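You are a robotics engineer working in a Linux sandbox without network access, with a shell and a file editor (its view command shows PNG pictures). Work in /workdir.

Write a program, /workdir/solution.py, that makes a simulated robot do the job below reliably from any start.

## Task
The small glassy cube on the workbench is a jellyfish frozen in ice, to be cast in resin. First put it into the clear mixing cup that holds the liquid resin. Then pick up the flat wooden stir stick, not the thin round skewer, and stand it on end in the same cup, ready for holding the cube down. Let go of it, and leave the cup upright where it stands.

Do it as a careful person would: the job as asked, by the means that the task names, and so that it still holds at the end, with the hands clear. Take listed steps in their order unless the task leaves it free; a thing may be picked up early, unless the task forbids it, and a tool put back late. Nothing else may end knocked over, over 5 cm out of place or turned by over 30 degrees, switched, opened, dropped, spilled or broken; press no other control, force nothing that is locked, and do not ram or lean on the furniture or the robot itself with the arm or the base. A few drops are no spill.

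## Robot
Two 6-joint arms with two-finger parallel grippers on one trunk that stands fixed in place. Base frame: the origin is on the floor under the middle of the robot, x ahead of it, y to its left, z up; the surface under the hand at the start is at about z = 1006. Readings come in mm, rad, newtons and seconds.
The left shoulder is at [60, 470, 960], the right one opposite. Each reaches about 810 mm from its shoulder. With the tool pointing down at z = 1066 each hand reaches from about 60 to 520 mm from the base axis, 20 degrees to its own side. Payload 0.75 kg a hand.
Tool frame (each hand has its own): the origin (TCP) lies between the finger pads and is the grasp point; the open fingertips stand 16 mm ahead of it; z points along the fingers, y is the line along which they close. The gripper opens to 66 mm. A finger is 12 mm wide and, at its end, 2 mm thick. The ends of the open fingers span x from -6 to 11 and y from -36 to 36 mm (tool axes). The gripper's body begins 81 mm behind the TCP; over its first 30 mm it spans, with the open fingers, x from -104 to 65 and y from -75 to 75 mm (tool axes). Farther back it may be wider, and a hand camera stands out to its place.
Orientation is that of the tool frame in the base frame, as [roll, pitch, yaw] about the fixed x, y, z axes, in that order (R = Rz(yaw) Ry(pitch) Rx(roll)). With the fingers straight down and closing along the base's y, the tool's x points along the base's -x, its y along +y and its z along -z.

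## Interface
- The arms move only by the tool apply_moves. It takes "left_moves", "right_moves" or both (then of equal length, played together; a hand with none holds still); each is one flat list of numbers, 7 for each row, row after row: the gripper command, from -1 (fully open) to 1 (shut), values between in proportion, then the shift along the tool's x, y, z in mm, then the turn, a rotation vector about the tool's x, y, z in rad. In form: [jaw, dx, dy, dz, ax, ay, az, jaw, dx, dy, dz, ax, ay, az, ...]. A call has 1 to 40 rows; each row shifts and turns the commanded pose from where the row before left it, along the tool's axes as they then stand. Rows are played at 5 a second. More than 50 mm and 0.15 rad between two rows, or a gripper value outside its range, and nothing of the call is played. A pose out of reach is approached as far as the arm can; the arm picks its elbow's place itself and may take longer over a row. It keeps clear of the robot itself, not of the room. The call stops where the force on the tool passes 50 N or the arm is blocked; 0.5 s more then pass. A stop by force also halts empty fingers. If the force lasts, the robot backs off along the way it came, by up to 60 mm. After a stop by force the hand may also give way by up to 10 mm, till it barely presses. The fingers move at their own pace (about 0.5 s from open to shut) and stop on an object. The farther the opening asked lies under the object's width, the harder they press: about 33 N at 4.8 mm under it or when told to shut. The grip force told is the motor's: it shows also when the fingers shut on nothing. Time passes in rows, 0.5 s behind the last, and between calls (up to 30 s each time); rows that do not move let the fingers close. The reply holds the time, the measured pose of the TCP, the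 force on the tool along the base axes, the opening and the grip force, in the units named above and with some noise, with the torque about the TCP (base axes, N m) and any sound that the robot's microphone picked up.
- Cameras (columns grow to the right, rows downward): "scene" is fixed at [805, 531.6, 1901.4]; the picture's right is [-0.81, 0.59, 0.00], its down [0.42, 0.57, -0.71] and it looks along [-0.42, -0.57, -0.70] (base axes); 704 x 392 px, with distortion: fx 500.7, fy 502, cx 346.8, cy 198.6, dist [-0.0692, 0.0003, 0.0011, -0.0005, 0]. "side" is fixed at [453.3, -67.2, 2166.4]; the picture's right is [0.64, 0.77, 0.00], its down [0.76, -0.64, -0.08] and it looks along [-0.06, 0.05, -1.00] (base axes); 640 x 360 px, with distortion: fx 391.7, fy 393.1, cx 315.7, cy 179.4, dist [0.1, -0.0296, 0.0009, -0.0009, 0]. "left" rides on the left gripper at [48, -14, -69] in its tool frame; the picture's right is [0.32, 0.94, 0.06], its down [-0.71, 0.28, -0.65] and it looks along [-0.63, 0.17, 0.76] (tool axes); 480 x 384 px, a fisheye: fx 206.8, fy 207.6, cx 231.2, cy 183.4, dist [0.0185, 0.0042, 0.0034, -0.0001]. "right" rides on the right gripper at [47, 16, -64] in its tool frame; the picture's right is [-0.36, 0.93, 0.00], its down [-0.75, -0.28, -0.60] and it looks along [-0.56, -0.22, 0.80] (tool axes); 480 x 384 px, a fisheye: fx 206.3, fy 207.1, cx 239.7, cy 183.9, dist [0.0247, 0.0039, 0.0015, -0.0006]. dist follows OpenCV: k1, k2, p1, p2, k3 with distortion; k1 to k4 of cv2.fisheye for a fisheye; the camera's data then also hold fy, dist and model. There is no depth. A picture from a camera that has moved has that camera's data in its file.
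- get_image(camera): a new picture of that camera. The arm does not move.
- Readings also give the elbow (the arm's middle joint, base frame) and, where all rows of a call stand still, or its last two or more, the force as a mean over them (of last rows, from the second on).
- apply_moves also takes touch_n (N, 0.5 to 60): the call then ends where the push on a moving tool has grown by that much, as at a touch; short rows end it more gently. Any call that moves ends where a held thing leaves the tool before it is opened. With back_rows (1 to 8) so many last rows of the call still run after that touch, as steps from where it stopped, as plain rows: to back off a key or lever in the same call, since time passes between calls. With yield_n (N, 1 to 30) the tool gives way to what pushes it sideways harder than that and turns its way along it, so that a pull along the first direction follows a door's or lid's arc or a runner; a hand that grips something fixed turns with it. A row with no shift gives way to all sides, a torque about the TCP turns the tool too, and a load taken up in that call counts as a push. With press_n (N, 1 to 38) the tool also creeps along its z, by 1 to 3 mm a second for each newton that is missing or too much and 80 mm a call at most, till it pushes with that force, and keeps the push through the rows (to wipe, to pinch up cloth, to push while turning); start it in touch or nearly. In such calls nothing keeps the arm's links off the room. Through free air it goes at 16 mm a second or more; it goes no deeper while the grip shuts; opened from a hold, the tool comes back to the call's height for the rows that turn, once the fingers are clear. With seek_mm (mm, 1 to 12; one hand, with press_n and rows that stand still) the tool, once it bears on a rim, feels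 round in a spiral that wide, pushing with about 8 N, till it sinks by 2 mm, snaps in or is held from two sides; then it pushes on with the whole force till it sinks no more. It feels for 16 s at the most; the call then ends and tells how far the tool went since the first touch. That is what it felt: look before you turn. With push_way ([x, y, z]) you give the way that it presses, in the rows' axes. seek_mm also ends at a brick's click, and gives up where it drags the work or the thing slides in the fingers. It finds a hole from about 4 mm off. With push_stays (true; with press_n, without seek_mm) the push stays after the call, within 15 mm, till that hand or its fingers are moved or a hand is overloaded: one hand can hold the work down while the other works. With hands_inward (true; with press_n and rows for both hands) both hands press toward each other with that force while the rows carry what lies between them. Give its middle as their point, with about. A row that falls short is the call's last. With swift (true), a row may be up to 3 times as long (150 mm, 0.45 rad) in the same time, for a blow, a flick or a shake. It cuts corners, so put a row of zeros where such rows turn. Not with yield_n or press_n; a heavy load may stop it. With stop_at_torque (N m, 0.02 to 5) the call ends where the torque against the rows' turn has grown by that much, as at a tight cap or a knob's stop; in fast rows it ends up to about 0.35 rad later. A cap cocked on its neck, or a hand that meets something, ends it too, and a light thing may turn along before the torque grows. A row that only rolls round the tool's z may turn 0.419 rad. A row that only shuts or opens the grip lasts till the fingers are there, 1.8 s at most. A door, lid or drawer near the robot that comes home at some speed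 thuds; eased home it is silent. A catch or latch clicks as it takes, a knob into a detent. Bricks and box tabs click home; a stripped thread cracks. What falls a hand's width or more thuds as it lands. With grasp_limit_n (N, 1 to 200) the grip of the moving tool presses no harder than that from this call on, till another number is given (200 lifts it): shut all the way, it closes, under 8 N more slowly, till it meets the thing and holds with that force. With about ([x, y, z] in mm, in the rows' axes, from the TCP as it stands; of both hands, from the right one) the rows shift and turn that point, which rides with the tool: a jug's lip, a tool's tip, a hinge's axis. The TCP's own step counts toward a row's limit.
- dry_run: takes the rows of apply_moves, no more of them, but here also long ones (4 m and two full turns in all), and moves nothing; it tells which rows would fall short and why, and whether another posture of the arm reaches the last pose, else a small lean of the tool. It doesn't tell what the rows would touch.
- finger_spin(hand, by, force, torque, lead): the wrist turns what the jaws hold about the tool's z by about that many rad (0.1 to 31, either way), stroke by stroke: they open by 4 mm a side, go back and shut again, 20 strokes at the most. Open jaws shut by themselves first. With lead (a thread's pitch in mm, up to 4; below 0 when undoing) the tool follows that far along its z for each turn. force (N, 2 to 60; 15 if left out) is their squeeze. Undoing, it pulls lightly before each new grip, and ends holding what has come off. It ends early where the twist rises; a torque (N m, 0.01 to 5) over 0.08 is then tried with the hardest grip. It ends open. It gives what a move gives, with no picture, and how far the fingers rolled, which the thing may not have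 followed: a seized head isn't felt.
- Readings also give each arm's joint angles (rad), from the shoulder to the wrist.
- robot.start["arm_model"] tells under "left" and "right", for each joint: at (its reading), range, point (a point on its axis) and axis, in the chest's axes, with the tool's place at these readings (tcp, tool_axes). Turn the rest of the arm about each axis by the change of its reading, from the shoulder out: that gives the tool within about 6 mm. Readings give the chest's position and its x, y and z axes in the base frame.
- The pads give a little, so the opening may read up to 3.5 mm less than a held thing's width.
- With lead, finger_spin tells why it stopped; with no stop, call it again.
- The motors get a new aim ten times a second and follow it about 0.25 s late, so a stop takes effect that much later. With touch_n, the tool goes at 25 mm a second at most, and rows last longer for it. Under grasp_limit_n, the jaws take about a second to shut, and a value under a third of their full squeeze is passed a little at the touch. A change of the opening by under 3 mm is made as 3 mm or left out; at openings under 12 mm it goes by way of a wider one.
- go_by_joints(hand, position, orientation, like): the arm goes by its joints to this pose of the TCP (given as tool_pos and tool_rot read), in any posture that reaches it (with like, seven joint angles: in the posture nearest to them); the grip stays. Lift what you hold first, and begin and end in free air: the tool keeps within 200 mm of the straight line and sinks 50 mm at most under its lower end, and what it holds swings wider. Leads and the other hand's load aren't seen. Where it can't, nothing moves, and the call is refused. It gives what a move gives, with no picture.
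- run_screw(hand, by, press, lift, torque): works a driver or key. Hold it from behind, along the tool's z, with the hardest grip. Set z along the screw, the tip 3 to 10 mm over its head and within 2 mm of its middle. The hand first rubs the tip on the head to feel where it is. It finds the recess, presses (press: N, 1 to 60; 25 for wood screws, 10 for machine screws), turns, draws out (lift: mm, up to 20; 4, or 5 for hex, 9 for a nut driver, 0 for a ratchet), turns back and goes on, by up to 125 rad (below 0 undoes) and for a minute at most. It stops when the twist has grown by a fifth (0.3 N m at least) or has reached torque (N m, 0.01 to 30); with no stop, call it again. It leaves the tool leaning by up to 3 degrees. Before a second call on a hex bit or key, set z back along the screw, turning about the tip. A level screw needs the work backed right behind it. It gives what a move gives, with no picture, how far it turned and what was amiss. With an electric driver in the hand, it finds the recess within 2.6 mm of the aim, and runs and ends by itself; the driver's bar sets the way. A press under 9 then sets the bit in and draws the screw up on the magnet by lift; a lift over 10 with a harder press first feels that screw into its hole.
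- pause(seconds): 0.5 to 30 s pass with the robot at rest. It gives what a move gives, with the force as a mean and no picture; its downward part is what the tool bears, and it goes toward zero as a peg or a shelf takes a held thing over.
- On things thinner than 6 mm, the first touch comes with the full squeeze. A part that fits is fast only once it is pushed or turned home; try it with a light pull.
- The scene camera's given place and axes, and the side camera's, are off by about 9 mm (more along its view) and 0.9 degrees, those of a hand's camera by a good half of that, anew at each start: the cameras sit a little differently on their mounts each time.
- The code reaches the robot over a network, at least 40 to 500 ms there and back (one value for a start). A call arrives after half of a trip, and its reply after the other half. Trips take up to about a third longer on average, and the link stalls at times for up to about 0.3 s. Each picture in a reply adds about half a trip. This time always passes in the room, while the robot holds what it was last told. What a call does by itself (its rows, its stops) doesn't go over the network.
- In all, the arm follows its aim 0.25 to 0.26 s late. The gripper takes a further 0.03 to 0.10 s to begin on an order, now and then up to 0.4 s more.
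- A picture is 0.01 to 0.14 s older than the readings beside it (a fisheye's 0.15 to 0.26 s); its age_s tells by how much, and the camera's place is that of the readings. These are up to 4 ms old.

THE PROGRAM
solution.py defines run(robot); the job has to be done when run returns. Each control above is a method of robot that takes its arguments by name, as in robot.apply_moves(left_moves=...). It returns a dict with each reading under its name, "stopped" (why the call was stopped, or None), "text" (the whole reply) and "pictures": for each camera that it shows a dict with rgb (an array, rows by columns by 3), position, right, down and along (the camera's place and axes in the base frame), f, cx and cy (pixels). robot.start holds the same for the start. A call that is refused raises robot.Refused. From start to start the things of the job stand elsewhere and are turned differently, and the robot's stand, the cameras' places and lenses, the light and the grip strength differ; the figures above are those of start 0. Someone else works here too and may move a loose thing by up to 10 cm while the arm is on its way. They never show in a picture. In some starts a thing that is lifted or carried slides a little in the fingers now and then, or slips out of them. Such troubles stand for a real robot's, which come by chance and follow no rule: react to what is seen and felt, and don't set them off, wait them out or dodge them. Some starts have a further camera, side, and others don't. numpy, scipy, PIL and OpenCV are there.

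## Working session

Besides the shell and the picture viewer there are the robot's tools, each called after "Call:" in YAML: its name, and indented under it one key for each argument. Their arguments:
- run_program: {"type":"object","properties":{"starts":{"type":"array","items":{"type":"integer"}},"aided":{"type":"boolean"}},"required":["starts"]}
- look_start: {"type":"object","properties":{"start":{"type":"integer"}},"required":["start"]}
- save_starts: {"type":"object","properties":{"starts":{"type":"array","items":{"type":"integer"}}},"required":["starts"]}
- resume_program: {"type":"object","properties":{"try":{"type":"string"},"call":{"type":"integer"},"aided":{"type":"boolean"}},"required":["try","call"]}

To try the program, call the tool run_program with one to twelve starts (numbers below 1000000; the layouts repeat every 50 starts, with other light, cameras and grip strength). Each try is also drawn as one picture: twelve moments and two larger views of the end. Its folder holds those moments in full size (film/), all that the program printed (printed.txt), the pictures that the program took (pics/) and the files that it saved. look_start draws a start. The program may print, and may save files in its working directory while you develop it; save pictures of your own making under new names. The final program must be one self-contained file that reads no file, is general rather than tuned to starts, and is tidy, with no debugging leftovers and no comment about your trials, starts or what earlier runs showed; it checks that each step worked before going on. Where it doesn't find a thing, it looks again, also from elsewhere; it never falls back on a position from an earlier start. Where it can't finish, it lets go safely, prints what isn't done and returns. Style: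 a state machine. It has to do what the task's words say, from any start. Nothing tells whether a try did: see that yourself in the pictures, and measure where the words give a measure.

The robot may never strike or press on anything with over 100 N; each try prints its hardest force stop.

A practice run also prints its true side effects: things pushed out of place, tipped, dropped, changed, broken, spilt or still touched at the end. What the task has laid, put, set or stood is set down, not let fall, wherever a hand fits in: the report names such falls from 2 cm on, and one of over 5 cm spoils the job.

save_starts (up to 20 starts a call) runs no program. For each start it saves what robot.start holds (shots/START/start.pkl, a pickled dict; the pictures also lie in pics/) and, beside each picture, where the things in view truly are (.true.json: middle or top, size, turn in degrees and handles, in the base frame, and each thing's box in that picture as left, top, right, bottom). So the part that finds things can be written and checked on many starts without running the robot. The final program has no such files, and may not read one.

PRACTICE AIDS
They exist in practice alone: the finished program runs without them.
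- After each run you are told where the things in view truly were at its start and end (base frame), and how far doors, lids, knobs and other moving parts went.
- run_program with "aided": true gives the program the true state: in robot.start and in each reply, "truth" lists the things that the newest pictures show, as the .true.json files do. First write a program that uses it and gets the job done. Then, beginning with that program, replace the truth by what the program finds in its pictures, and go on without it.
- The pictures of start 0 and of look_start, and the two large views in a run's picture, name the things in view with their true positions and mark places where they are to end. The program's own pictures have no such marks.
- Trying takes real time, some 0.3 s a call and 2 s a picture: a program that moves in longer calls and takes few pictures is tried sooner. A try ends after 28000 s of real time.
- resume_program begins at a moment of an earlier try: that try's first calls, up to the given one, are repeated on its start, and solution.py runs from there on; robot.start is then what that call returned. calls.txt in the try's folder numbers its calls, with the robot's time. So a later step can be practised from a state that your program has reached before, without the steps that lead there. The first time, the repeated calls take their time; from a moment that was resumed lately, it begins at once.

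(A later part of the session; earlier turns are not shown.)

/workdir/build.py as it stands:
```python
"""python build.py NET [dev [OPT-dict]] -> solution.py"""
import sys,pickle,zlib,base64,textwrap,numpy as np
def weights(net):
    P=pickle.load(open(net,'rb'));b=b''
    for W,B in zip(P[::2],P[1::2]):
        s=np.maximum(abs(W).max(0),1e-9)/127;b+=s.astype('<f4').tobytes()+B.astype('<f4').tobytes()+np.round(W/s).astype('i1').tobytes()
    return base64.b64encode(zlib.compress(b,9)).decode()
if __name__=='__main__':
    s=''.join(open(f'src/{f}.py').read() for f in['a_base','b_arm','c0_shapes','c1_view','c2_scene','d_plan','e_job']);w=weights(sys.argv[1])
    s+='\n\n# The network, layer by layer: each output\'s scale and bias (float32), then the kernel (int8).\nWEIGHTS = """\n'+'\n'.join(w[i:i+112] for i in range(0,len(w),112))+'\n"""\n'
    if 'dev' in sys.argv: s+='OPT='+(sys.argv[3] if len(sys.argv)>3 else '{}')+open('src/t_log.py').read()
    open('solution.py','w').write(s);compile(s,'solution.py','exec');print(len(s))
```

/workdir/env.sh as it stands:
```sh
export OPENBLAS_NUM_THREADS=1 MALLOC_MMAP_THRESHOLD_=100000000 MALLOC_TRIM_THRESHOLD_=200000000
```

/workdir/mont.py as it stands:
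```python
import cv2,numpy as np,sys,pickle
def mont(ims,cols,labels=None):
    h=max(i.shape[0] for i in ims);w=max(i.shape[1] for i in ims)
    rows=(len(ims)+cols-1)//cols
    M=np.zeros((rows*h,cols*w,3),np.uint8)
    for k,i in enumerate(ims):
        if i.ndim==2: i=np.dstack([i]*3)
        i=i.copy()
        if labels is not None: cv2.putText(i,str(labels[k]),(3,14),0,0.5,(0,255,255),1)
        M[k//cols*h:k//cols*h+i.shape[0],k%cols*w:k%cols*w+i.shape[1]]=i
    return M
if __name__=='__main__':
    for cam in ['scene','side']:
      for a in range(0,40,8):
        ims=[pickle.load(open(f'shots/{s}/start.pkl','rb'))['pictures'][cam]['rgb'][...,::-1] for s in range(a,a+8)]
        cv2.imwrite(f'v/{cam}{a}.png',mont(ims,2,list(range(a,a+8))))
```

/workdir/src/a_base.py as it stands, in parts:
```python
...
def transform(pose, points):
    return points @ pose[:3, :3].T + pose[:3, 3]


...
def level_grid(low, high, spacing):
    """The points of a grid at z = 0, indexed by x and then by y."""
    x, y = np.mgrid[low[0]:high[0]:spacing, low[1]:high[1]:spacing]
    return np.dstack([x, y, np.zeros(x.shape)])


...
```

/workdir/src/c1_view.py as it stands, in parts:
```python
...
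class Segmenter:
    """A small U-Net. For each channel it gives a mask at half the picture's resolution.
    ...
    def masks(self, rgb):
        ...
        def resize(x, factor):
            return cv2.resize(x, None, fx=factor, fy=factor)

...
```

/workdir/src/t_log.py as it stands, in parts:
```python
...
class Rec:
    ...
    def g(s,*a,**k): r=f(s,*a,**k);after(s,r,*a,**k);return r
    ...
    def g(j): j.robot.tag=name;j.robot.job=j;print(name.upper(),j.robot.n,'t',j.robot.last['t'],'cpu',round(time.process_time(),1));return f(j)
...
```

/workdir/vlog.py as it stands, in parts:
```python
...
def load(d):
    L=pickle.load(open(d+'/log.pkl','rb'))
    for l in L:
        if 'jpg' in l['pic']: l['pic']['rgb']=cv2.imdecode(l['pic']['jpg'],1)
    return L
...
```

View /workdir/runs/045_start1133/film.png

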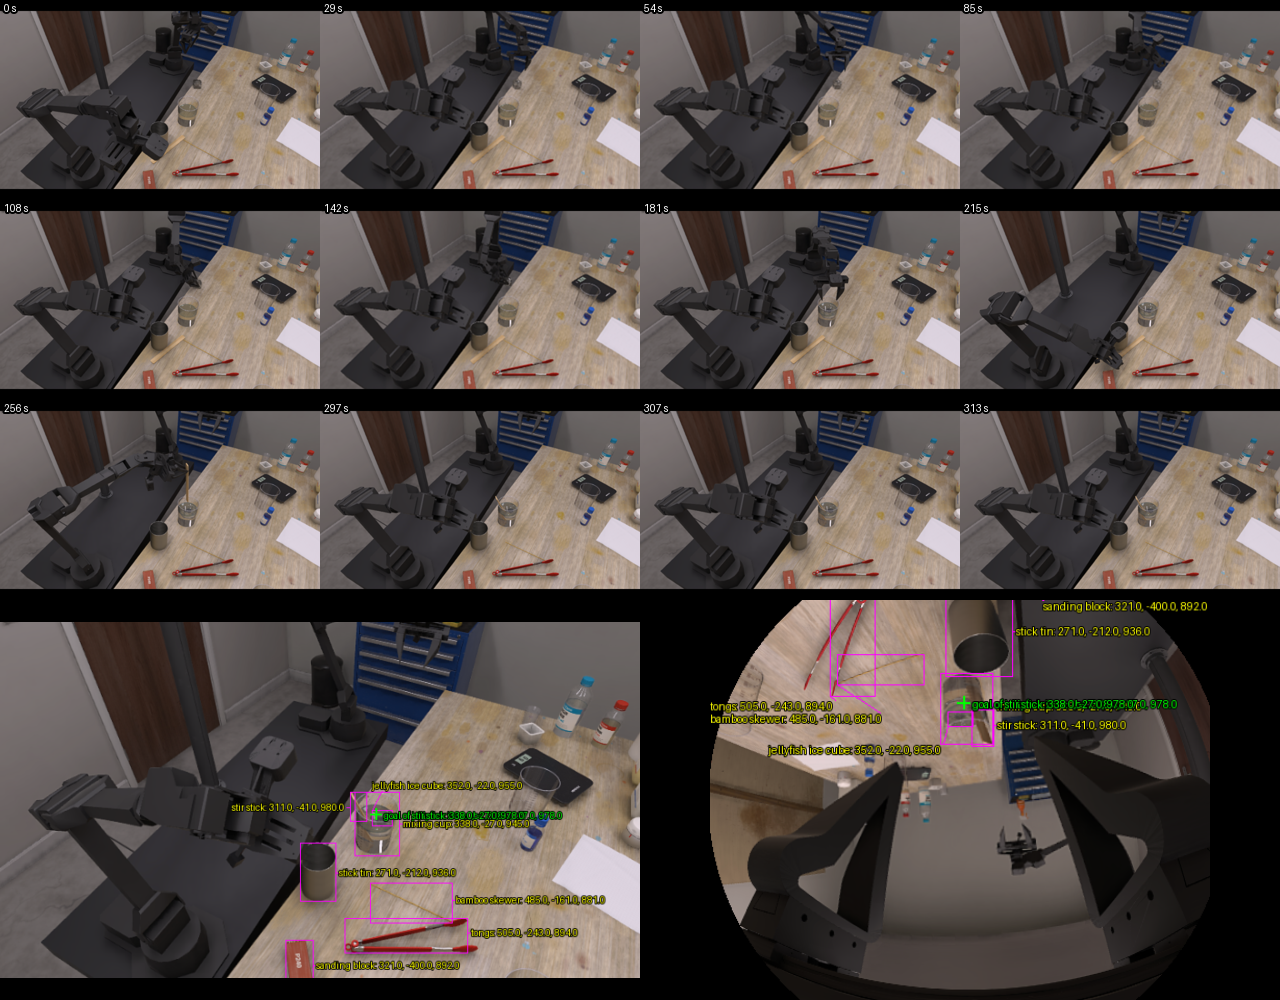

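```bash
cd /workdir && . ./env.sh && sed -n '1,/^CARRY/p' runs/045_start1133/out.txt | cut -c1-230; sed -n '/^GRIP 175/,/^CARRY/p' runs/045_start1133/out.txt | cut -c1-230; cat vlog.py; grep -A1 "^WATCH" runs/045_start1031/out.txt | cut -c1-900
```

```text
SURVEY 0 t 0.0 cpu 0.5
WITHDRAW 0 t 0.0 cpu 0.5
    in cup cube 0.08 bench 2.98
    in cup stick 0.61 bench 2.77
    look 9 7 cube:D+78.7[  7.  -10.9   3.2] cup:D+9999[ 4.1 -6.3  1.6] stick:D+882.[ 2.2 -4.4  3.7] tin:D+988.[ 2.7 -4.8  1.9]
CHOOSE 9 t 12.7 cpu 2.6
    grasp ('left', 24, 'tilt', 21, array([307.4, 258.2, 922.6]), 'changed', None, 'tip', array([ -57.4,   34.6, -387.1]), 'skew', -5.4)
APPROACH 9 t 12.7 cpu 3.2
    look 17 11 cube:+7838[ 3.2 -7.3  5.5] cup:+999.[ 0.7 -4.1  4. ] stick:+888.[-1.2 -1.2  6.2] tin:+889.[-0.6 -1.1  4.5]
    grasp ('left', 29, 'tilt', 21, array([303.4, 261.7, 924.8]), 'changed', 17.6, 'tip', array([ -55.7,    2.7, -131.2]), 'skew', 7.2)
    look 23 15 cube:+7839[ 2.9 -6.3  3.5] cup:+9998[ 0.4 -3.5  2.1] stick:+888.[-1.7 -1.1  4.2] tin:+889.[-1.4 -1.   2.6]
    grasp ('left', 26, 'tilt', 21, array([303. , 262.6, 922.8]), 'changed', 4.5, 'tip', array([-32.8,  -1.7, -87.4]), 'skew', 1.2)
    look 29 19 cube:+7819[ 2.7 -6.2  2.5] cup:+9996[ 0.  -3.1  1.2] stick:+888.[-2.2 -0.8  3. ] tin:+889.[-1.9 -0.6  1.6]
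    grasp ('left', 69, 'tilt', 53, array([298.8, 270.3, 918.4]), 'changed', 65.8, 'tip', array([-40. ,  -0.8, -30. ]), 'skew', 0.2)
CHOOSE 29 t 34.6 cpu 7.5
    grasp ('left', 49, 'tilt', 53, array([298.8, 270.3, 918.4]), 'changed', None, 'tip', array([-40. ,  -0.8, -30. ]), 'skew', 0.2)
APPROACH 29 t 34.6 cpu 8.1
    sidestep [-21.   39.8   0. ] [0. 0. 0.] gap 8.3 22.1
    look 39 23 cube:+7839[ 2.  -6.2  3.3] cup:+9999[-0.6 -3.3  1.9] stick:+8881[-2.5 -0.8  4. ] tin:+9898[-2.  -0.7  2.2]
    grasp ('left', 51, 'tilt', 53, array([298.2, 270.3, 919.3]), 'changed', 1.4, 'tip', array([-113.1,    0. ,  -84.3]), 'skew', -0.3)
    look 45 27 cube:+7839[ 2.4 -6.1  2.9] cup:+9997[-0.5 -3.   1.5] stick:+8881[-2.5 -0.7  3.6] tin:+9896[-2.2 -0.5  1.8]
    grasp ('left', 52, 'tilt', 53, array([298.5, 270.3, 918.8]), 'changed', 1.2, 'tip', array([-70.8,  -1.8, -55.1]), 'skew', -0.5)
    look 51 31 cube:+7739[ 2.2 -5.8  2.8] cup:+9996[-0.8 -2.8  1.1] stick:+8880[-2.7 -0.7  3.1] tin:+9894[-2.3 -0.6  1.5]
    grasp ('left', 52, 'tilt', 53, array([298.4, 270.6, 918.8]), 'changed', 0.8, 'tip', array([-39.6,  -0.6, -27.9]), 'skew', 0.1)
GRIP 51 t 58.9 cpu 12.5
    look 57 35 cube:M+6728[ 1.7 -2.2  1.5] cup:+9990[-0.3 -1.6 -0.2] stick:+8880[-2.4  0.   1.5] tin:+8890[-2.2  0.2  0.1]
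    grasp ('left', 82, 'tilt', 53, array([297. , 263.9, 917.6]), 'changed', 208.9, 'tip', array([ 4.5, -3.7, -9.6]), 'skew', -51.3)
CHOOSE 57 t 65.1 cpu 13.7
    grasp ('left', 55, 'tilt', 53, array([297. , 263.9, 917.6]), 'changed', None, 'tip', array([ 4.5, -3.7, -9.6]), 'skew', -51.3)
APPROACH 57 t 65.1 cpu 14.4
    sidestep [-36.5  48.6   0. ] [0.  0.  6.8] gap -4.3 11.3
    sidestep [-4.1 -2.8  0. ] [-0.  -0.   4.6] gap 10.7 16.4
    look 70 39 cube:MM+7808[ 2.4 -4.5  1.6] cup:+999.[-0.8 -1.9 -0.1] stick:+888.[-2.8 -0.2  1.7] tin:+889.[-2.6 -0.1  0.3]
    grasp ('left', 69, 'tilt', 53, array([296.1, 263.5, 917.7]), 'changed', 42.0, 'tip', array([-115. ,    8.1,  -86. ]), 'skew', 23.1)
    look 76 43 cube:+7839[ 1.9 -4.4  1.4] cup:+998.[-1.1 -1.9 -0.3] stick:+888.[-3.1 -0.3  1.5] tin:+889.[-3.  -0.1  0.1]
    grasp ('left', 56, 'tilt', 53, array([295.5, 263.6, 917.5]), 'changed', 1.9, 'tip', array([-66.1,  -0.1, -50.1]), 'skew', 2.0)
    look 82 47 cube:+7849[ 1.3 -4.5  1.6] cup:+999.[-1.1 -2.3 -0.1] stick:+888.[-3.3 -0.5  1.7] tin:+889.[-3.1 -0.3  0.3]
    grasp ('left', 57, 'tilt', 48, array([295.8, 264. , 918.5]), 'changed', 9.1, 'tip', array([-35. ,   0.3, -30.4]), 'skew', 0.5)
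GRIP 82 t 98.4 cpu 18.7
    look 91 51 cube:M+7838[-0.2 -6.6  1.2] cup:+999.[-1.3 -2.  -0.7] stick:+888.[-3.4 -0.3  1.1] tin:+989.[-3.3 -0.1 -0.3]
    grasp ('left', 57, 'tilt', 48, array([294.9, 261.3, 918. ]), 'changed', 20.4, 'tip', array([-1.5, -2.4,  1.3]), 'skew', -9.5)
    look 100 55 cube:M+7828[ 2.3 -6.   0.9] cup:+999.[-1.4 -2.  -0.9] stick:+888.[-3.5 -0.4  0.8] tin:+989.[-3.3 -0.2 -0.5]
    grasp ('left', 61, 'tilt', 53, array([295.6, 262.8, 917. ]), 'changed', 34.6, 'tip', array([ 0.6,  1.1, -1.2]), 'skew', 17.3)
    look 108 59 cube:M+7839[ 1.6 -6.2  0.8] cup:+999.[-1. -2. -1.] stick:+888.[-3.3 -0.3  0.7] tin:+889.[-3.2 -0.1 -0.6]
    grasp ('left', 61, 'tilt', 48, array([296.5, 261.9, 917.7]), 'changed', 29.5, 'tip', array([ 1.9, -0.9,  0.1]), 'skew', -15.5)
    shut 46.5 0.1
LIFT 113 t 135.5 cpu 22.6
    sidestep [-56.3 -20.7   0. ] [0. 0. 0.] gap -22.7 7.2
    sidestep [-14.1  -5.2   0. ] [0. 0. 0.] gap 11.2 21.5
    look 128 63 cube:+0.09[ 1.  -7.4  1.7] held[ 6.1  0.2 12.3] pitch 52 cup:+999.[-1.1 -1.9 -1.1] stick:+888.[-3.4 -0.4  0.5] tin:+889.[-3.3 -0.2 -0.7]
    delivery (32, [15, 7], 'off', 454)
CARRY 128 t 151.6 cpu 23.8
GRIP 175 t 203.0 cpu 30.7
    touched [ 0.   0.8 -0.6] 6.7
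    look 188 91 cup:+9993[-1.7 -3.5 -1.3] stick:+8809[-3.7 -1.   0.4] tin:+5827[-3.  -1.8 -0.7]
    grasp ('right', 20, 'tilt', 30, array([ 292.5, -293. ,  898.2]), 'changed', 0.4, 'tip', array([-0.7,  0.8,  0.4]), 'skew', 0.2)
    shut 21.6 9.7
LIFT 193 t 227.0 cpu 31.7
    sidestep [ 4.6 -1.8  0. ] [ 0.  -0.  -4.6] gap -3.9 6.2
    sidestep [ 4.5 -2.3  0. ] [ 0.  -0.  -4.6] gap 7.3 16.7
    look 207 95 cup:M+8997[-1.6 -2.8 -1.5] stick:+7859[-4.5 -1.6 -2.1] held[-58.4  -0.8  50.1] pitch -29 tin:+7869[-1.5 -2.8 -1. ]
    delivery (14, [67, 67, 67, 67, 67, 67], 'off', 568)
CARRY 207 t 239.3 cpu 32.7
import sys,pickle,cv2
from mont import mont
def load(d):
    L=pickle.load(open(d+'/log.pkl','rb'))
    for l in L:
        if 'jpg' in l['pic']: l['pic']['rgb']=cv2.imdecode(l['pic']['jpg'],1)
    return L
if __name__=='__main__':
    L=load(sys.argv[1])
    cams=sys.argv[2].split(',')
    I=[(i,l) for i,l in enumerate(L) if l['cam'] in cams or cams==['all']]
    if len(sys.argv)>3: I=I[slice(*[int(x) if x else None for x in sys.argv[3].split(':')])]
    f=float(sys.argv[4]) if len(sys.argv)>4 else .75
    cv2.imwrite('v/log.png',mont([cv2.resize(l['pic']['rgb'][...,::-1],None,fx=f*480/l['pic']['rgb'].shape[1],fy=f*480/l['pic']['rgb'].shape[1],interpolation=cv2.INTER_AREA) for i,l in I],int(3.01/f),[f"{i} {l['tag']}" for i,l in I]))
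WATCH 137 t 174.8 cpu 23.6
 2.6/0.41 2.9/0.39 2.0/0.38 2.6/0.38 3.5/0.41! 2.3/0.37 3.0/0.36! 2.8/0.40 2.4/0.40 3.2/0.39! 3.2/0.40! 3.0/0.39 2.9/0.40 2.7/0.38 2.5/0.39 4.0/0.39! 8.7/0.47! 3.0/0.39 3.1/0.39! 2.8/0.39 3.3/0.37! 3.7/0.41! 4.6/0.42! 3.1/0.42 2.9/0.38 2.7/0.40 3.4/0.37! 3.8/0.39! 3.9/0.39! 3.0/0.37! 8.8/0.50! 5.9/0.44! 2.9/0.40 3.2/0.38! 3.3/0.37! 3.6/0.36! 4.9/0.39! 4.1/0.40! 3.9/0.39! 3.8/0.37! 8.3/0.44! 9.0/0.51! 4.3/0.36! 4.1/0.34! 4.1/0.39! 4.3/0.38! 3.7/0.40! 4.5/0.40! 3.1/0.40! 10.5/0.51! 10.5/0.47! 2.4/0.37 3.2/0.39! 2.7/0.38 2.6/0.38 3.7/0.38! 2.5/0.38 3.2/0.37! 2.5/0.36 3.1/0.39! 3.8/0.40! 3.4/0.39! 3.2/0.40! 9.1/0.49! 9.2/0.50! 3.3/0.38! 2.9/0.39 4.9/0.39! 3.3/0.38! 3.2/0.39! 3.4/0.37! 3.4/0.39! 3.5/0.36! 7.9/0.47! 4.8/0.43! 3.4/0.40! 4.3/0.39! 3.4/0.40! 3.3/0.40! 3.5/0.38! 3.5/0.40! 4.0/0.37! 2.9/0.37! 3.2/0.40! 4.4/0.40! 9.9/0.53! 9.1/0.49! 3.2/0.38! 4.5/0.42! 3.8/0.39! 4.6/0.37! 4.7/0.39! 
```

```bash
cd /workdir && . ./env.sh && cat vroom.py && python vroom.py runs/045_start1133 15,19,35,59 && python vlog.py runs/045_start1133 all 16:20 1.2 && ls -t v | head -3; cat src/c1_view.py src/c0_shapes.py
```

```text
"""python vroom.py RUN i,j,k -> clutter maps of a dev log"""
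from lib import *
from mont import mont
L=pickle.load(open(sys.argv[1]+'/log.pkl','rb'));sh=np.array([[60,470],[60,-470]])+np.array(L[0]['read']['chest position'][:2]);C=Clutter(sh.min(0)+[60,-400],sh.max(0)+[850,400]);g=C.grid;ims=[];I=list(map(int,sys.argv[2].split(',')))
for i in I:
    e=L[i]['est'];im=np.full(g.shape,255,'u1')
    for k,c in(('low',(0,0,255)),('tall',(0,200,200))): im[np.unpackbits(e['room'][k])[:g[...,0].size].reshape(g.shape[:2])>0]=c
    im=cv2.resize(im,None,fx=3,fy=3,interpolation=0);px=lambda p:np.int32(((p[...,:2]-g[0,0,:2])/4+.5)*3)[...,::-1]
    for n,T in e['pose'].items(): cv2.polylines(im,[cv2.convexHull(px(transform(T,SHAPES[n]*e['size'][n])))],True,(0,120,0))
    for a,T in e['hand'].items(): cv2.circle(im,tuple(map(int,px(T[:3,3]))),3,(255,0,0))
    c=px(e['pose'].get('stick',e['pose']['cup'])[:3,3]);x=max(c[0]-270,0);ims.append(im[80:460,x:x+470])
cv2.imwrite('v/a.png',mont(ims,3,[f"{i} {L[i]['tag']}" for i in I]))
log.png
a.png
new.png
# ---------------------------------------------------------------- pictures

class Lens:
    """A camera's model. Points are in the camera's frame: right, down, along."""

    def __init__(self, picture):
        self.focal = np.array([picture["f"], picture.get("fy", picture["f"])])
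        self.centre = np.array([picture["cx"], picture["cy"]])
        self.distortion = picture.get("dist", np.zeros(5))
        self.fisheye = picture.get("model") == "fisheye"
        self.extent = np.array(picture["rgb"].shape[1::-1])

    def project(self, points):
        if self.fisheye:
            radius = np.hypot(points[:, 0], points[:, 1]) + 1e-9
            angle = np.arctan2(radius, points[:, 2])
            gain = np.polyval([*self.distortion[::-1], 1], np.minimum(angle, 1.5) ** 2)
            return points[:, :2] * (angle * gain / radius)[:, None] * self.focal + self.centre
        k1, k2, p1, p2, k3 = self.distortion
        flat = np.clip(points[:, :2] / np.maximum(points[:, 2:], 1), -5, 5)
        square = np.minimum((flat ** 2).sum(1), 1.5)
        gain = np.polyval([k3, k2, k1, 1], square) + 2 * flat @ [p2, p1]
        return (flat * gain[:, None] + np.outer(square, [p2, p1])) * self.focal + self.centre

    def outline(self, points, spacing=3.0):
        """Weights that mix a convex body's corners into points all round its silhouette."""
        rays, nearness = unit(points), 1 / np.linalg.norm(points, axis=1)
        axis = unit(rays.mean(0))
        for _ in range(12):
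            widest = rays[np.argmin(rays @ axis)]
            if widest @ axis > 0.15:
                break
            axis = unit(axis + 0.15 * widest)
        right = unit(np.array([axis[2], 0, -axis[0]]))
        flat = rays @ np.c_[right, np.cross(axis, right)] / np.maximum(rays @ axis, 0.02)[:, None]
        hull = cv2.convexHull(np.float32(100 * flat), returnPoints=False).ravel()
        hull = np.r_[hull, hull[0]]
        marks = np.r_[0, np.cumsum(np.linalg.norm(np.diff(rays[hull], axis=0), axis=1))]
        count = int(np.clip(marks[-1] * self.focal[0] / spacing, 16, 160))
        along = np.interp((np.arange(count) + 0.5) / count * marks[-1], marks, np.arange(len(hull)))
        weights = np.zeros((count, len(points)))
        weights[np.arange(count), hull[along.astype(int)]] = 1 - along % 1
        weights[np.arange(count), hull[along.astype(int) + 1]] += along % 1
        return weights * nearness / (weights @ nearness)[:, None]


def outward_normals(pixels):
    tangents = np.roll(pixels, -1, 0) - np.roll(pixels, 1, 0)
    return unit(tangents[:, ::-1] * [1, -1])


def differ(first, second):
    """Whether two grey pictures differ by more than their grain."""
    change = first - second
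    usual, large = np.percentile(np.abs(change - np.median(change)), [50, 99.5])
    return large > 6 * usual + 0.7


class Segmenter:
    """A small U-Net. For each channel it gives a mask at half the picture's resolution.

    The things' masks are whole silhouettes, grown by MARGIN; "mouth" is the cup's opening;
    "hidden" is the robot and the fisheye's black border; "low" and "tall" are the
    footprints of other things, FOOTPRINT_HEIGHT above the bench.
    """

    CHANNELS = ("cube", "stick", "cup", "mouth", "tin", "hidden", "low", "tall")
    WIDTHS = (32, 32, 48, 48, 48)
    MARGIN = 1.0   # px
    FOOTPRINT_HEIGHT = 15.0

    def __init__(self):
        widths = self.WIDTHS
        chain = [12, *np.repeat(widths, 2), *widths[-3::-1], widths[0], len(self.CHANNELS)]
        data, self.layers = io.BytesIO(zlib.decompress(base64.b64decode(WEIGHTS))), []
        for inputs, outputs in zip(chain, chain[1:]):
            scale, bias = np.frombuffer(data.read(8 * outputs), "<f4").reshape(2, outputs)
            kernel = np.frombuffer(data.read(9 * inputs * outputs), np.int8).reshape(3, 3, inputs, outputs)
            self.layers.append((kernel * scale, bias))

    def masks(self, rgb):
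        layers = iter(self.layers)

        def convolve(x, least=0):
            kernel, bias = next(layers)
            padded = np.pad(x, ((1, 1), (1, 1), (0, 0)))
            return np.maximum(bias + sum(padded[i:i + len(x), j:j + x.shape[1]] @ kernel[i, j]
                                         for i, j in np.ndindex(3, 3)), least)

        def resize(x, factor):
            return cv2.resize(x, None, fx=factor, fy=factor)

        rows, columns, _ = rgb.shape
        x = np.pad(rgb, ((0, -rows % 32), (0, -columns % 32), (0, 0)))
        x = np.float32(1.5 * np.log(x / max(np.percentile(rgb[::4, ::4], 80), 20) + 0.2))
        x, skips = np.dstack([x[i::2, j::2] for i, j in np.ndindex(2, 2)]), []
        for _ in self.WIDTHS:
            x = convolve(resize(x, 0.5) if skips else x)
            x = x + convolve(x)
            skips.append(x)
        for skip in skips[-2::-1]:
            x = convolve(resize(x, 2) + skip)
        chances = 1 / (1 + np.exp(-convolve(x, least=-20)[:rows // 2, :columns // 2]))
        return dict(zip(self.CHANNELS, cv2.split(chances)))


class View:
    """What the network sees in one picture. Positions in it are full-size pixels."""

    def __init__(self, camera, picture, masks):
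        self.camera, self.lens, self.masks = camera, Lens(picture), masks
        self.pose = camera_pose(picture)
        masks["clear"] = np.float32(ndimage.binary_erosion(masks["hidden"] < 0.4, iterations=2))

    def read(self, channel, pixels):
        """A mask's values at a two-dimensional array of positions."""
        return cv2.remap(self.masks[channel], np.float32(pixels / 2 - 0.25), None, cv2.INTER_LINEAR)

    def has(self, channel):
        return (self.masks[channel] * self.masks["clear"]).max() > 0.5

    def shows(self, channel, pixels):
        return self.read(channel, pixels) * self.read("clear", pixels)

    def filled(self, outline, border=0):
        corners = (outline + 0.2 * outward_normals(outline)) / 2 - 0.25 + border
        canvas = np.zeros(np.add(self.masks["clear"].shape, 2 * border), np.float32)
        return cv2.fillPoly(canvas, [np.int32(np.round(16 * corners))], 1.0, shift=4)

    def compare(self, channel, outline):
        """The share of a silhouette that is in clear view, and how well the mask overlaps that part."""
        expected = self.filled(outline) * self.masks["clear"]
        seen = self.masks[channel] * self.masks["clear"] * cv2.dilate(expected, np.ones((21, 21)))
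        share = min(4 * expected.sum() / max(cv2.contourArea(np.float32(outline)), 60), 1.0)
        return share, np.minimum(expected, seen).sum() / max(np.maximum(expected, seen).sum(), 10)

    def best_shift(self, channel, outline, covariance, reach=24):
        """The shift that lays a silhouette on its mask, given how uncertain its position is."""
        gain = np.pad((2 * self.masks[channel] - 0.8) * self.masks["clear"], 2 * reach)
        template = self.filled(outline, reach)
        x, y, width, height = cv2.boundingRect(np.uint8(template))
        if width == 0:
            return np.zeros(2)
        score = cv2.matchTemplate(gain[y:y + height + 2 * reach, x:x + width + 2 * reach],
                                  template[y:y + height, x:x + width], cv2.TM_CCORR).ravel()
        shifts = 2.0 * np.mgrid[-reach:reach + 1, -reach:reach + 1][::-1].reshape(2, -1).T
        oddness = (shifts @ np.linalg.inv(covariance + 4 * np.eye(2)) * shifts).sum(1)
        return shifts[np.argmax(score / max(score.max(), 10) - 0.02 * oddness)]

    def edges(self, channel, outline, normals, reach):
        """How far along each normal the mask's nearest edge lies (inf if none), and its steepness."""
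        steps = np.arange(-reach, reach + 1.0)
        rays = outline[:, None] + (steps[:, None] + Segmenter.MARGIN) * normals[:, None]
        profile = self.read(channel, rays)
        drop = np.maximum(-np.diff(profile), 1e-3)
        crossed = (profile[:, :-1] >= 0.5) & (profile[:, 1:] < 0.5)
        if channel != "hidden":
            clear = self.read("clear", rays) > 0.9
            crossed &= clear[:, 1:] & clear[:, [reach]]
        offsets = np.where(crossed, steps[:-1] + (profile[:, :-1] - 0.5) / drop, np.inf)
        nearest = np.arange(len(outline)), np.abs(offsets).argmin(1)
        return offsets[nearest], drop[nearest]


# ---------------------------------------------------------------- things

# Usual sizes (length, width, height); the filter finds how far the real ones differ.
USUAL_SIZE = {"cube": np.array([47.0, 47.0, 39.0]), "stick": np.array([205.0, 22.6, 3.4]),
              "cup": np.array([98.0, 98.0, 129.5]), "tin": np.array([77.5, 77.5, 113.0])}
TAPER = {"cup": 0.84, "tin": 1.0}   # foot's width over rim's width
FLOATING_HEIGHT = 0.63              # of the floating cube's middle, as a share of the cup's height
CUP_WALL = 2.0
CUP_FLOOR = 3.0


def ring(radius, z, count=28):
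    angles = np.arange(count) * 2 * np.pi / count
    return np.c_[radius * np.cos(angles), radius * np.sin(angles), np.full(count, z)]


def rounded_box(radii):
    """Corners of a unit box whose edges are rounded by these radii along x, y and z."""
    arc = unit(np.array(list(itertools.product((0, 1), repeat=3))[1:], float))
    corner = np.unique(0.5 - np.array(radii) * (1 - arc), axis=0)
    return np.vstack([corner * signs for signs in itertools.product((-1, 1), repeat=3)])


# The convex bodies that the network outlines, as fractions of their thing's size.
SHAPES = {"cube": rounded_box([0.12, 0.12, 0.085]),
          "stick": rounded_box([0.02, 0.18, 0.0]),
          "cup": np.vstack([ring(0.425, -0.49), ring(0.51, 0.495)]),
          "mouth": ring(0.51, 0.495),
          "tin": np.vstack([ring(0.5, -0.5), ring(0.5, 0.5)])}


def finger_wedge(opening, sign):
    """Corners of the last 40 mm of a finger, in the tool frame."""
    tip = itertools.product((-0.7, 9.2), (0.0, 1.9), [16.0])
    back = itertools.product((-14.8, 17.2), (3.9, 19.3), [-24.0])
    return (np.array([*tip, *back]) + [0, opening / 2, 0]) * [1, sign, 1]
```

View /workdir/v/log.png

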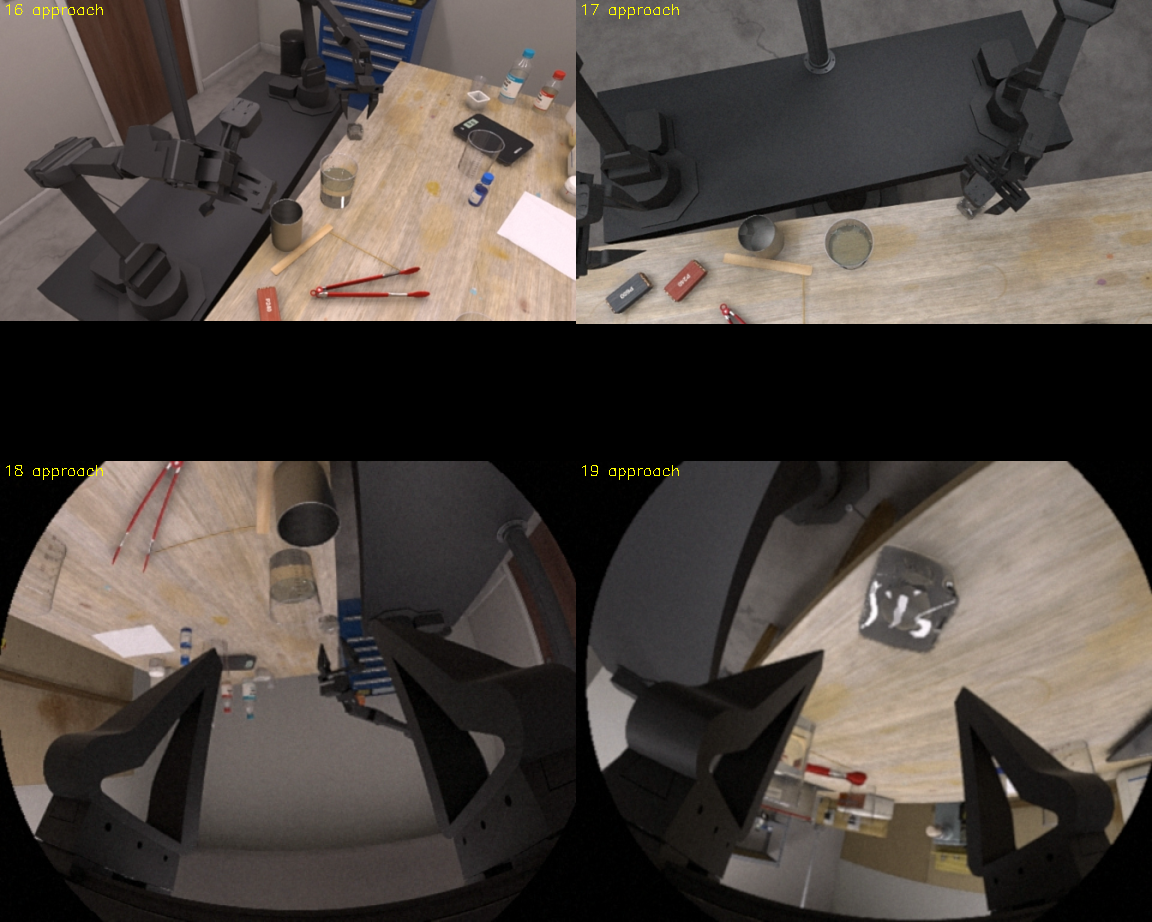

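```bash
cd /workdir && . ./env.sh && sed -i "s/e\['pose'\].get('stick',e\['pose'\]\['cup'\])/e['pose'].get(sys.argv[3] if len(sys.argv)>3 else 'stick',e['pose']['cup'])/" vroom.py && python vroom.py runs/045_start1133 7,11,15,19,35,59 cube; cat lib.py; cat replay.py; cat repsum.py
```

```text
import glob as _g
for _f in ['a_base','b_arm','c0_shapes','c1_view','c2_scene']: exec(open(f'/workdir/src/{_f}.py').read())
import pickle,json,glob,os,sys,time
cv2.setNumThreads(1);np.set_printoptions(precision=2,suppress=True,linewidth=170)
def campose(p):
    u,_,v=np.linalg.svd(np.array([p['right'],p['down'],p['along']],float).T);return frame(p['position'],u@v)
def reading(r,a): return frame(r[a+'_tool_pos'],Rotation.from_euler('xyz',r[a+'_tool_rot']).as_matrix())
def motion(x): return frame(x[:3],turn(x[3:]))
inv=np.linalg.inv
def sample(im,U): return cv2.remap(im,np.float32(U[...,0]),np.float32(U[...,1]),cv2.INTER_LINEAR,borderMode=cv2.BORDER_REPLICATE)
def draw(im,U,col,f=1): cv2.polylines(im,[np.int32(np.clip((U+.5)*f-.5,-2000,4000)*16)],True,col,1,cv2.LINE_AA,4)
"""python replay.py NET [noside] [v] [src...]: run Scene over logged pictures; compare with the truth-based fits."""
from relabel import *
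def replay(src):
    R=fitted(src);arms={};out=[];text=[]
    for r in R:
        if r['cam'] in r['hands'] and r['cam'] not in arms: a=arms[r['cam']]=Arm(NS(start=dict(r['read'],arm_model=MODEL,pictures={r['cam']:r['pic']})),r['cam']);a.take(R[0]['read'])
    R=[r for r in R if r['tag']!='start' and not('noside' in sys.argv and r['cam']=='side')]
    verd=[];votes=[]
    class T(Scene):
        def jump(s,v,n,e): r=Scene.jump(s,v,n,e);verd.extend([(n,'M')]*(r and e>0));return r
        def discover(s,v,n): verd.append((n,'D'));return Scene.discover(s,v,n)
        def follow(s,V,n): r=Scene.follow(s,V,n);verd.append((n,'+-'[not r]+(''.join(str(int(9.99*b)) if a>.2 else '.' for a,b in(v.compare(n,s.silhouette(v,n)) for v in V)) if s.place[n] not in(None,'cup') else '')));return r
    S=T(arms,{r['cam'] for r in R})
    for _,G in itertools.groupby(R,lambda r:r['read']['t']):
        G=list(G);own=G[0]['cam'];G.sort(key=lambda r:(r['cam'] in arms,r['cam']==own));V=[make_view(r,P) for r in G];r=G[-1];t0=time.process_time()
        for n in('cube','stick'):
            p=r['things'][n]['place']
            if p in arms and S.place[n]=='bench': S.grip(n,arms[p])
            elif p not in arms and S.place[n] in arms: S.place[n]='cup' if p=='cup' else None
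        for a in arms.values(): a.take(r['read'])
        verd.clear();target='stick' if r['things']['cube']['place']=='cup' else 'cube';shown=S.observe(V);o=dict(target=target,src=src,i=r['i'],tag=r['tag'],cam=r['cam'],cams=[g['cam'] for g in G],cpu=time.process_time()-t0,bench=S.bench-r['bench'],things={},hand=r['hands'][own]['pose'] if own in arms else None);line=f"{r['i']} {r['tag']} {''.join(g['cam'][:2] for g in G)} b{o['bench']:.1f}"
        for n,t in r['things'].items():
            v=''.join(x for m,x in verd if m==n);d=o['things'][n]=dict(v=v,true=t['place'],place=S.place[n],pose=t['pose']);line+=f' | {n}:{v}'
            if S.place[n] not in(None,'cup'):
                A,B=S.pose(n),t['pose'];d['abs']=(A-B)[:3,3];d['size']=S.size(n)-t['size']
                if own in arms: A=r['hands'][own]['pose']@inv(S.hand(own))@A
                per={'cube':np.pi/2,'stick':np.pi}.get(n,1e-9);d['rel']=np.r_[(A-B)[:3,3],57*((heading_of(A[:,0])-heading_of(B[:,0])+per/2)%per-per/2)]
                if n=='stick': e=102*np.sign(B[:3,0]@(B-r['hands'][own]['pose'])[:3,3]) if own in arms else 0;dv=e*(A[:3,0]*np.sign(A[:3,0]@B[:3,0])-B[:3,0]);d['far']=d['rel'][:3]+dv;d['near']=(d['rel'][:3]-.8*dv)@B[:3,:3]
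                line+=f" {d['rel'].round(1)}"
            elif t['place']=='cup' and S.place['cup']: d['votes']=(S.votes_in_cup(V,n),S.blob(V,n,S.clutter.grid).votes);line+=f" cup{np.round(d['votes'],1)}"
            else: line+=' none'
        out.append(o);text.append(line)
        if r['tag'] in('survey','low'): o['room']={k:v.astype('f2') for k,v in S.clutter.room.items()};o['grid']=S.clutter.grid[0,0]
    if 'v' in sys.argv: print(src,*text,sep='\n',flush=True)
    return out
if __name__=='__main__':
    P=pickle.load(open(sys.argv[1],'rb'))
    with Pool(2) as p: O=p.map(replay,[a for a in sys.argv[2:] if '/' in a] or [s for s in sources() if s[0]=='r'],1)
    pickle.dump(O,open('replay.pkl','wb'))
from lib import *
O=[o for r in pickle.load(open('replay.pkl','rb')) for o in r];np.set_printoptions(precision=1)
def st(l,A):
    A=np.array(A)
    if len(A): print(f'{l:22s}',len(A),'mean',A.mean(0),'sd',A.std(0),'max',abs(A).max(0))
F=[r[0] for r in pickle.load(open('replay.pkl','rb'))];st('first bench',[[o['bench']] for o in F])
for n in USUAL_SIZE: st('first '+n,[np.r_[o['things'][n]['abs'],o['things'][n]['rel'][3]] for o in F if 'abs' in o['things'].get(n,{})])
for n in('cube','stick'):
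    for tag in('high','mid','low','at','held','cupview','entry'):
        L=[o for o in O if o['tag']==tag and o['target']==n];T=[o['things'][n] for o in L]
        st(f'{n} {tag}',[np.r_[t.get('near' if tag in('high','mid','low','at') else 'far',t['rel'][:3]),t['rel'][3]] for t in T if 'rel' in t and '+' in t['v']])
        bad=[(o['src'][5:],o['i'],o['things'][n]['v']) for o in L if '+' not in o['things'][n]['v']]
        if bad: print('    unseen',len(bad),bad[:6])
    st(n+' entry cup',[o['things']['cup']['rel'][:3] for o in L if 'rel' in o['things']['cup']])
    st(n+' entry rel',[o['things'][n].get('far',o['things'][n]['rel'][:3])-o['things']['cup']['rel'][:3] for o in L if 'rel' in o['things']['cup'] and 'rel' in o['things'][n]])
    V=np.array([o['things'][n]['votes'] for o in O if o['tag']=='survey' and 'votes' in o['things'][n] and len(o['cams'])>2]);print('  votes',np.sort(V[:,0])[:8],np.sort(V[:,0]-V[:,1])[:8])
bad=[(o['src'][5:],o['i'],o['tag'],n,t['v'],t['true'],t['place'],t['abs'].round().tolist() if 'abs' in t else None) for o in O for n,t in o['things'].items() if t['v'] and t['true']!='odd' and(t['place']!=t['true'] or 'rel' in t and '+' in t['v'] and np.linalg.norm(t['rel'][:3])>15)]
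print(len(bad),*bad[:25],sep='\n');print('cpu',np.mean([o['cpu'] for o in O]),max(o['cpu'] for o in O))
```

View /workdir/v/a.png

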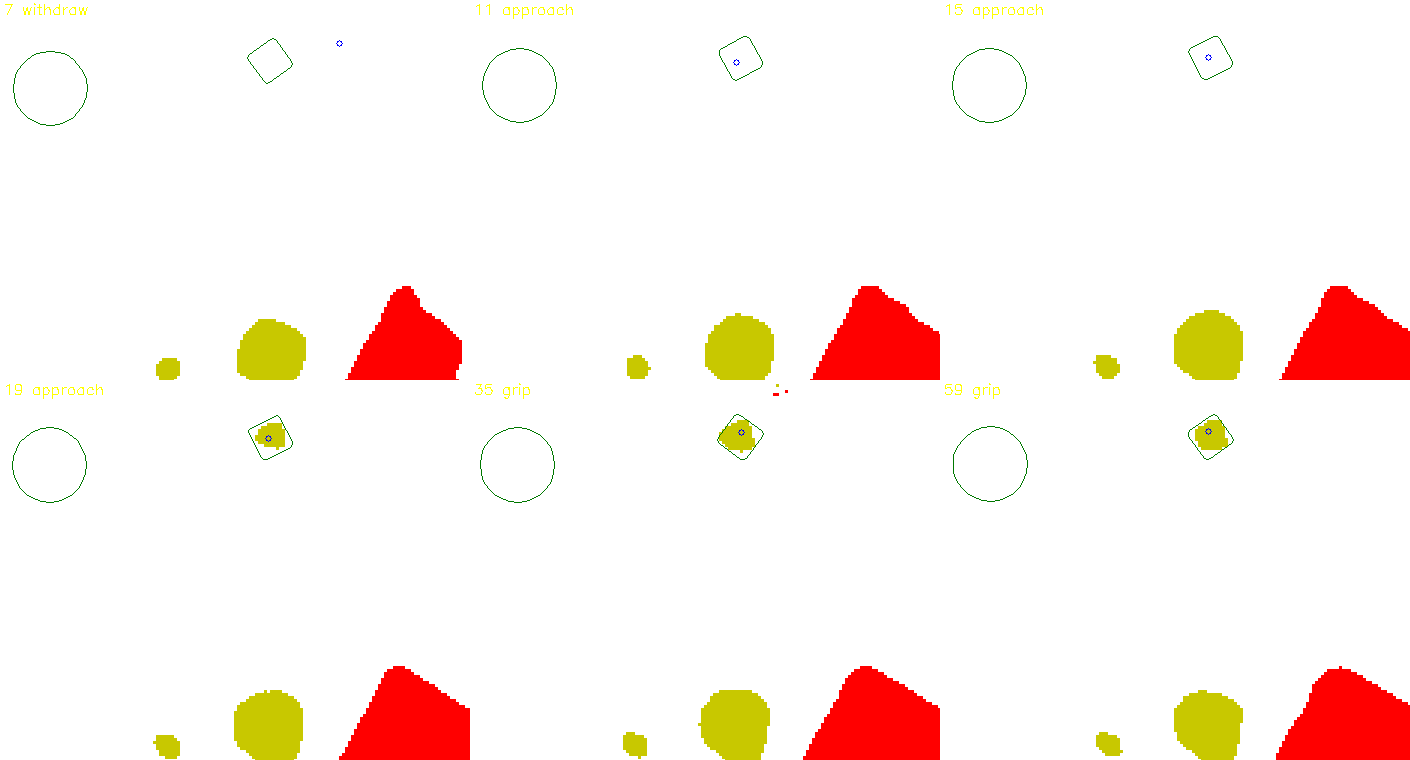

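```bash
cd /workdir && . ./env.sh && cat > /tmp/t2.py <<'E'
from lib import *
from build import weights
from vlog import load
from mont import mont
import lib
lib.WEIGHTS=weights('nets/r3.pkl')
G=Segmenter();L=load('runs/045_start1133');ims=[];tt=[]
for i in (16,17,18,19,35,51,55,59):
    rgb=L[i]['pic']['rgb'];M=G.masks(rgb);im=np.ascontiguousarray(rgb[...,::-1])
    for k,c in(('cube',(0,255,0)),('tall',(0,255,255)),('low',(0,0,255))):
        m=cv2.resize(M[k],None,fx=2,fy=2);cs,_=cv2.findContours(np.uint8(m>.5),cv2.RETR_LIST,cv2.CHAIN_APPROX_NONE);cv2.drawContours(im,cs,-1,c,1)
    ims.append(cv2.resize(im,None,fx=480/im.shape[1],fy=480/im.shape[1]));tt.append(f"{i} {L[i]['cam']}")
    print(i,[(t['centre'],t['yaw']) for t in L[i]['truth'] if t['name'].startswith('jelly')])
cv2.imwrite('v/a.png',mont(ims,4,tt))
n=0
for f in sorted(glob.glob('runs/0[34]*/log.pkl')):
    L=pickle.load(open(f,'rb'));g=level_grid((120,-870),(910,870),4)+[*L[0]['read']['chest position'][:2],0];o=set();n+=1
    for i,l in enumerate(L):
        e=l.get('est')
        if not e or 'room' not in e: continue
        for k in('low','tall'):
            P=g[np.unpackbits(e['room'][k])[:g[...,0].size].reshape(g.shape[:2])>0]
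            for m in('cube','cup','tin'):
                if e['place'][m]=='bench' and len(P) and np.hypot(*(P-e['pose'][m][:3,3]).T[:2]).min()<e['size'][m][0]/2+(10 if k=='tall' else 0): o.add((m,k))
    if o: print(f,o)
print(n)
E
python - < /tmp/t2.py
```

```text
16 [([299.0, 271.0, 899.0], 117.0)]
17 [([299.0, 271.0, 899.0], 117.0)]
18 [([299.0, 271.0, 899.0], 117.0)]
19 [([299.0, 271.0, 899.0], 117.0)]
35 [([299.0, 271.0, 899.0], 117.0)]
51 [([299.0, 271.0, 899.0], 117.0)]
55 [([299.0, 271.0, 899.0], 117.0)]
59 [([299.0, 271.0, 899.0], 117.0)]
runs/030_start263/log.pkl {('tin', 'low')}
runs/035_start351/log.pkl {('cup', 'tall')}
runs/035_start380/log.pkl {('cup', 'tall')}
runs/036_start430/log.pkl {('tin', 'low')}
runs/038_start484/log.pkl {('tin', 'low')}
runs/039_start484/log.pkl {('tin', 'low')}
runs/041_start484/log.pkl {('tin', 'low')}
runs/041_start632/log.pkl {('tin', 'low')}
runs/041_start634/log.pkl {('tin', 'low')}
runs/042_start732/log.pkl {('cup', 'tall')}
runs/043_start680/log.pkl {('cube', 'tall')}
runs/043_start730/log.pkl {('cup', 'tall')}
runs/044_start484/log.pkl {('tin', 'low')}
runs/045_start1035/log.pkl {('tin', 'low')}
runs/045_start1111/log.pkl {('cup', 'tall')}
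runs/045_start1133/log.pkl {('cube', 'tall')}
111
```

View /workdir/v/a.png

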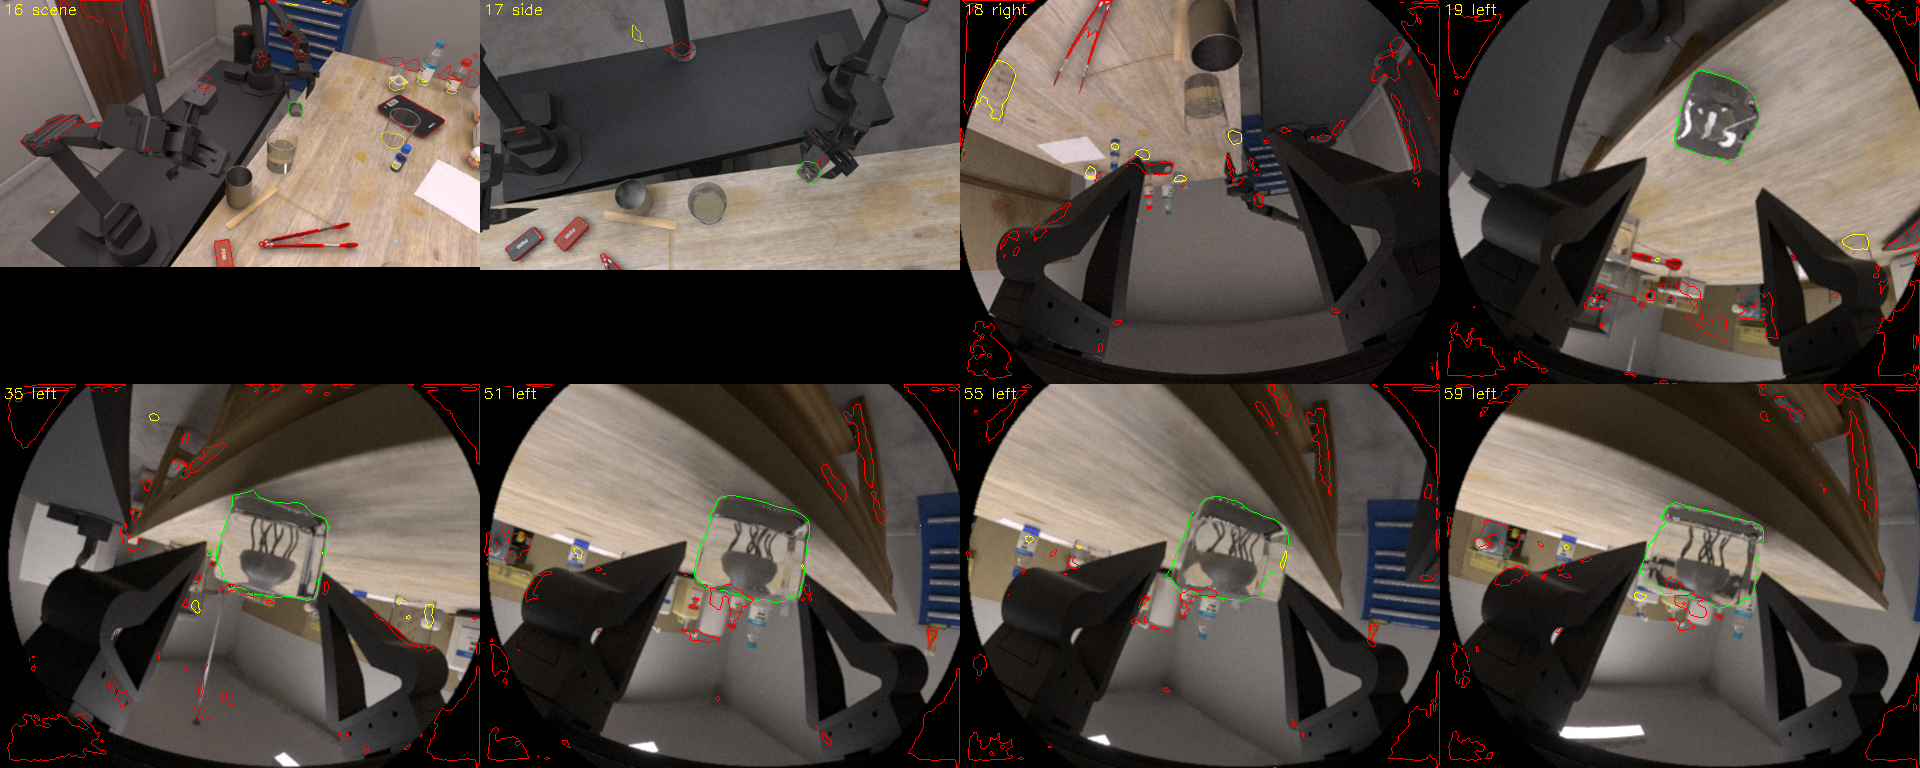

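```bash
cd /workdir && . ./env.sh && cat > phantom.py <<'E'
"""phantom.py GLOB: looks at which clutter cells lie on the job's own things"""
from lib import *
from mont import mont
ims=[];tt=[]
for f in sorted(glob.glob(sys.argv[1]+'/log.pkl')):
    L=pickle.load(open(f,'rb'));g=level_grid((120,-870),(910,870),4)+[*L[0]['read']['chest position'][:2],0];o=[]
    for i,l in enumerate(L):
        e=l.get('est')
        if not e or 'room' not in e: continue
        for k in('low','tall'):
            P=g[np.unpackbits(e['room'][k])[:g[...,0].size].reshape(g.shape[:2])>0]
            for m in('cube','cup','tin'):
                if e['place'][m]=='bench' and len(P):
                    c=(np.hypot(*(P-e['pose'][m][:3,3]).T[:2])<e['size'][m][0]/2+(15 if k=='tall' else 0)).sum()
                    if c: o.append((c,i,m))
    if o:
        _,i,m=max(o);e=L[i]['est'];im=np.full(g.shape,255,'u1')
        for k,c in(('low',(0,0,255)),('tall',(0,200,200))): im[np.unpackbits(e['room'][k])[:g[...,0].size].reshape(g.shape[:2])>0]=c
        im=cv2.resize(im,None,fx=3,fy=3,interpolation=0);px=lambda p:np.int32(((p[...,:2]-g[0,0,:2])/4+.5)*3)[...,::-1]
        for n,T in e['pose'].items(): cv2.polylines(im,[cv2.convexHull(px(transform(T,SHAPES[n]*e['size'][n])))],True,(0,120,0))
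        ims.append(cv2.getRectSubPix(im,(260,220),tuple(map(float,px(e['pose'][m][:3,3])))));tt.append(f"{f[5:-8].replace('start','')} {i} {L[i]['tag']} x{len(o)}")
print(len(ims));cv2.imwrite('v/a.png',mont(ims,6,tt))
E
python phantom.py 'runs/0[34]*'
```

```text
17
```

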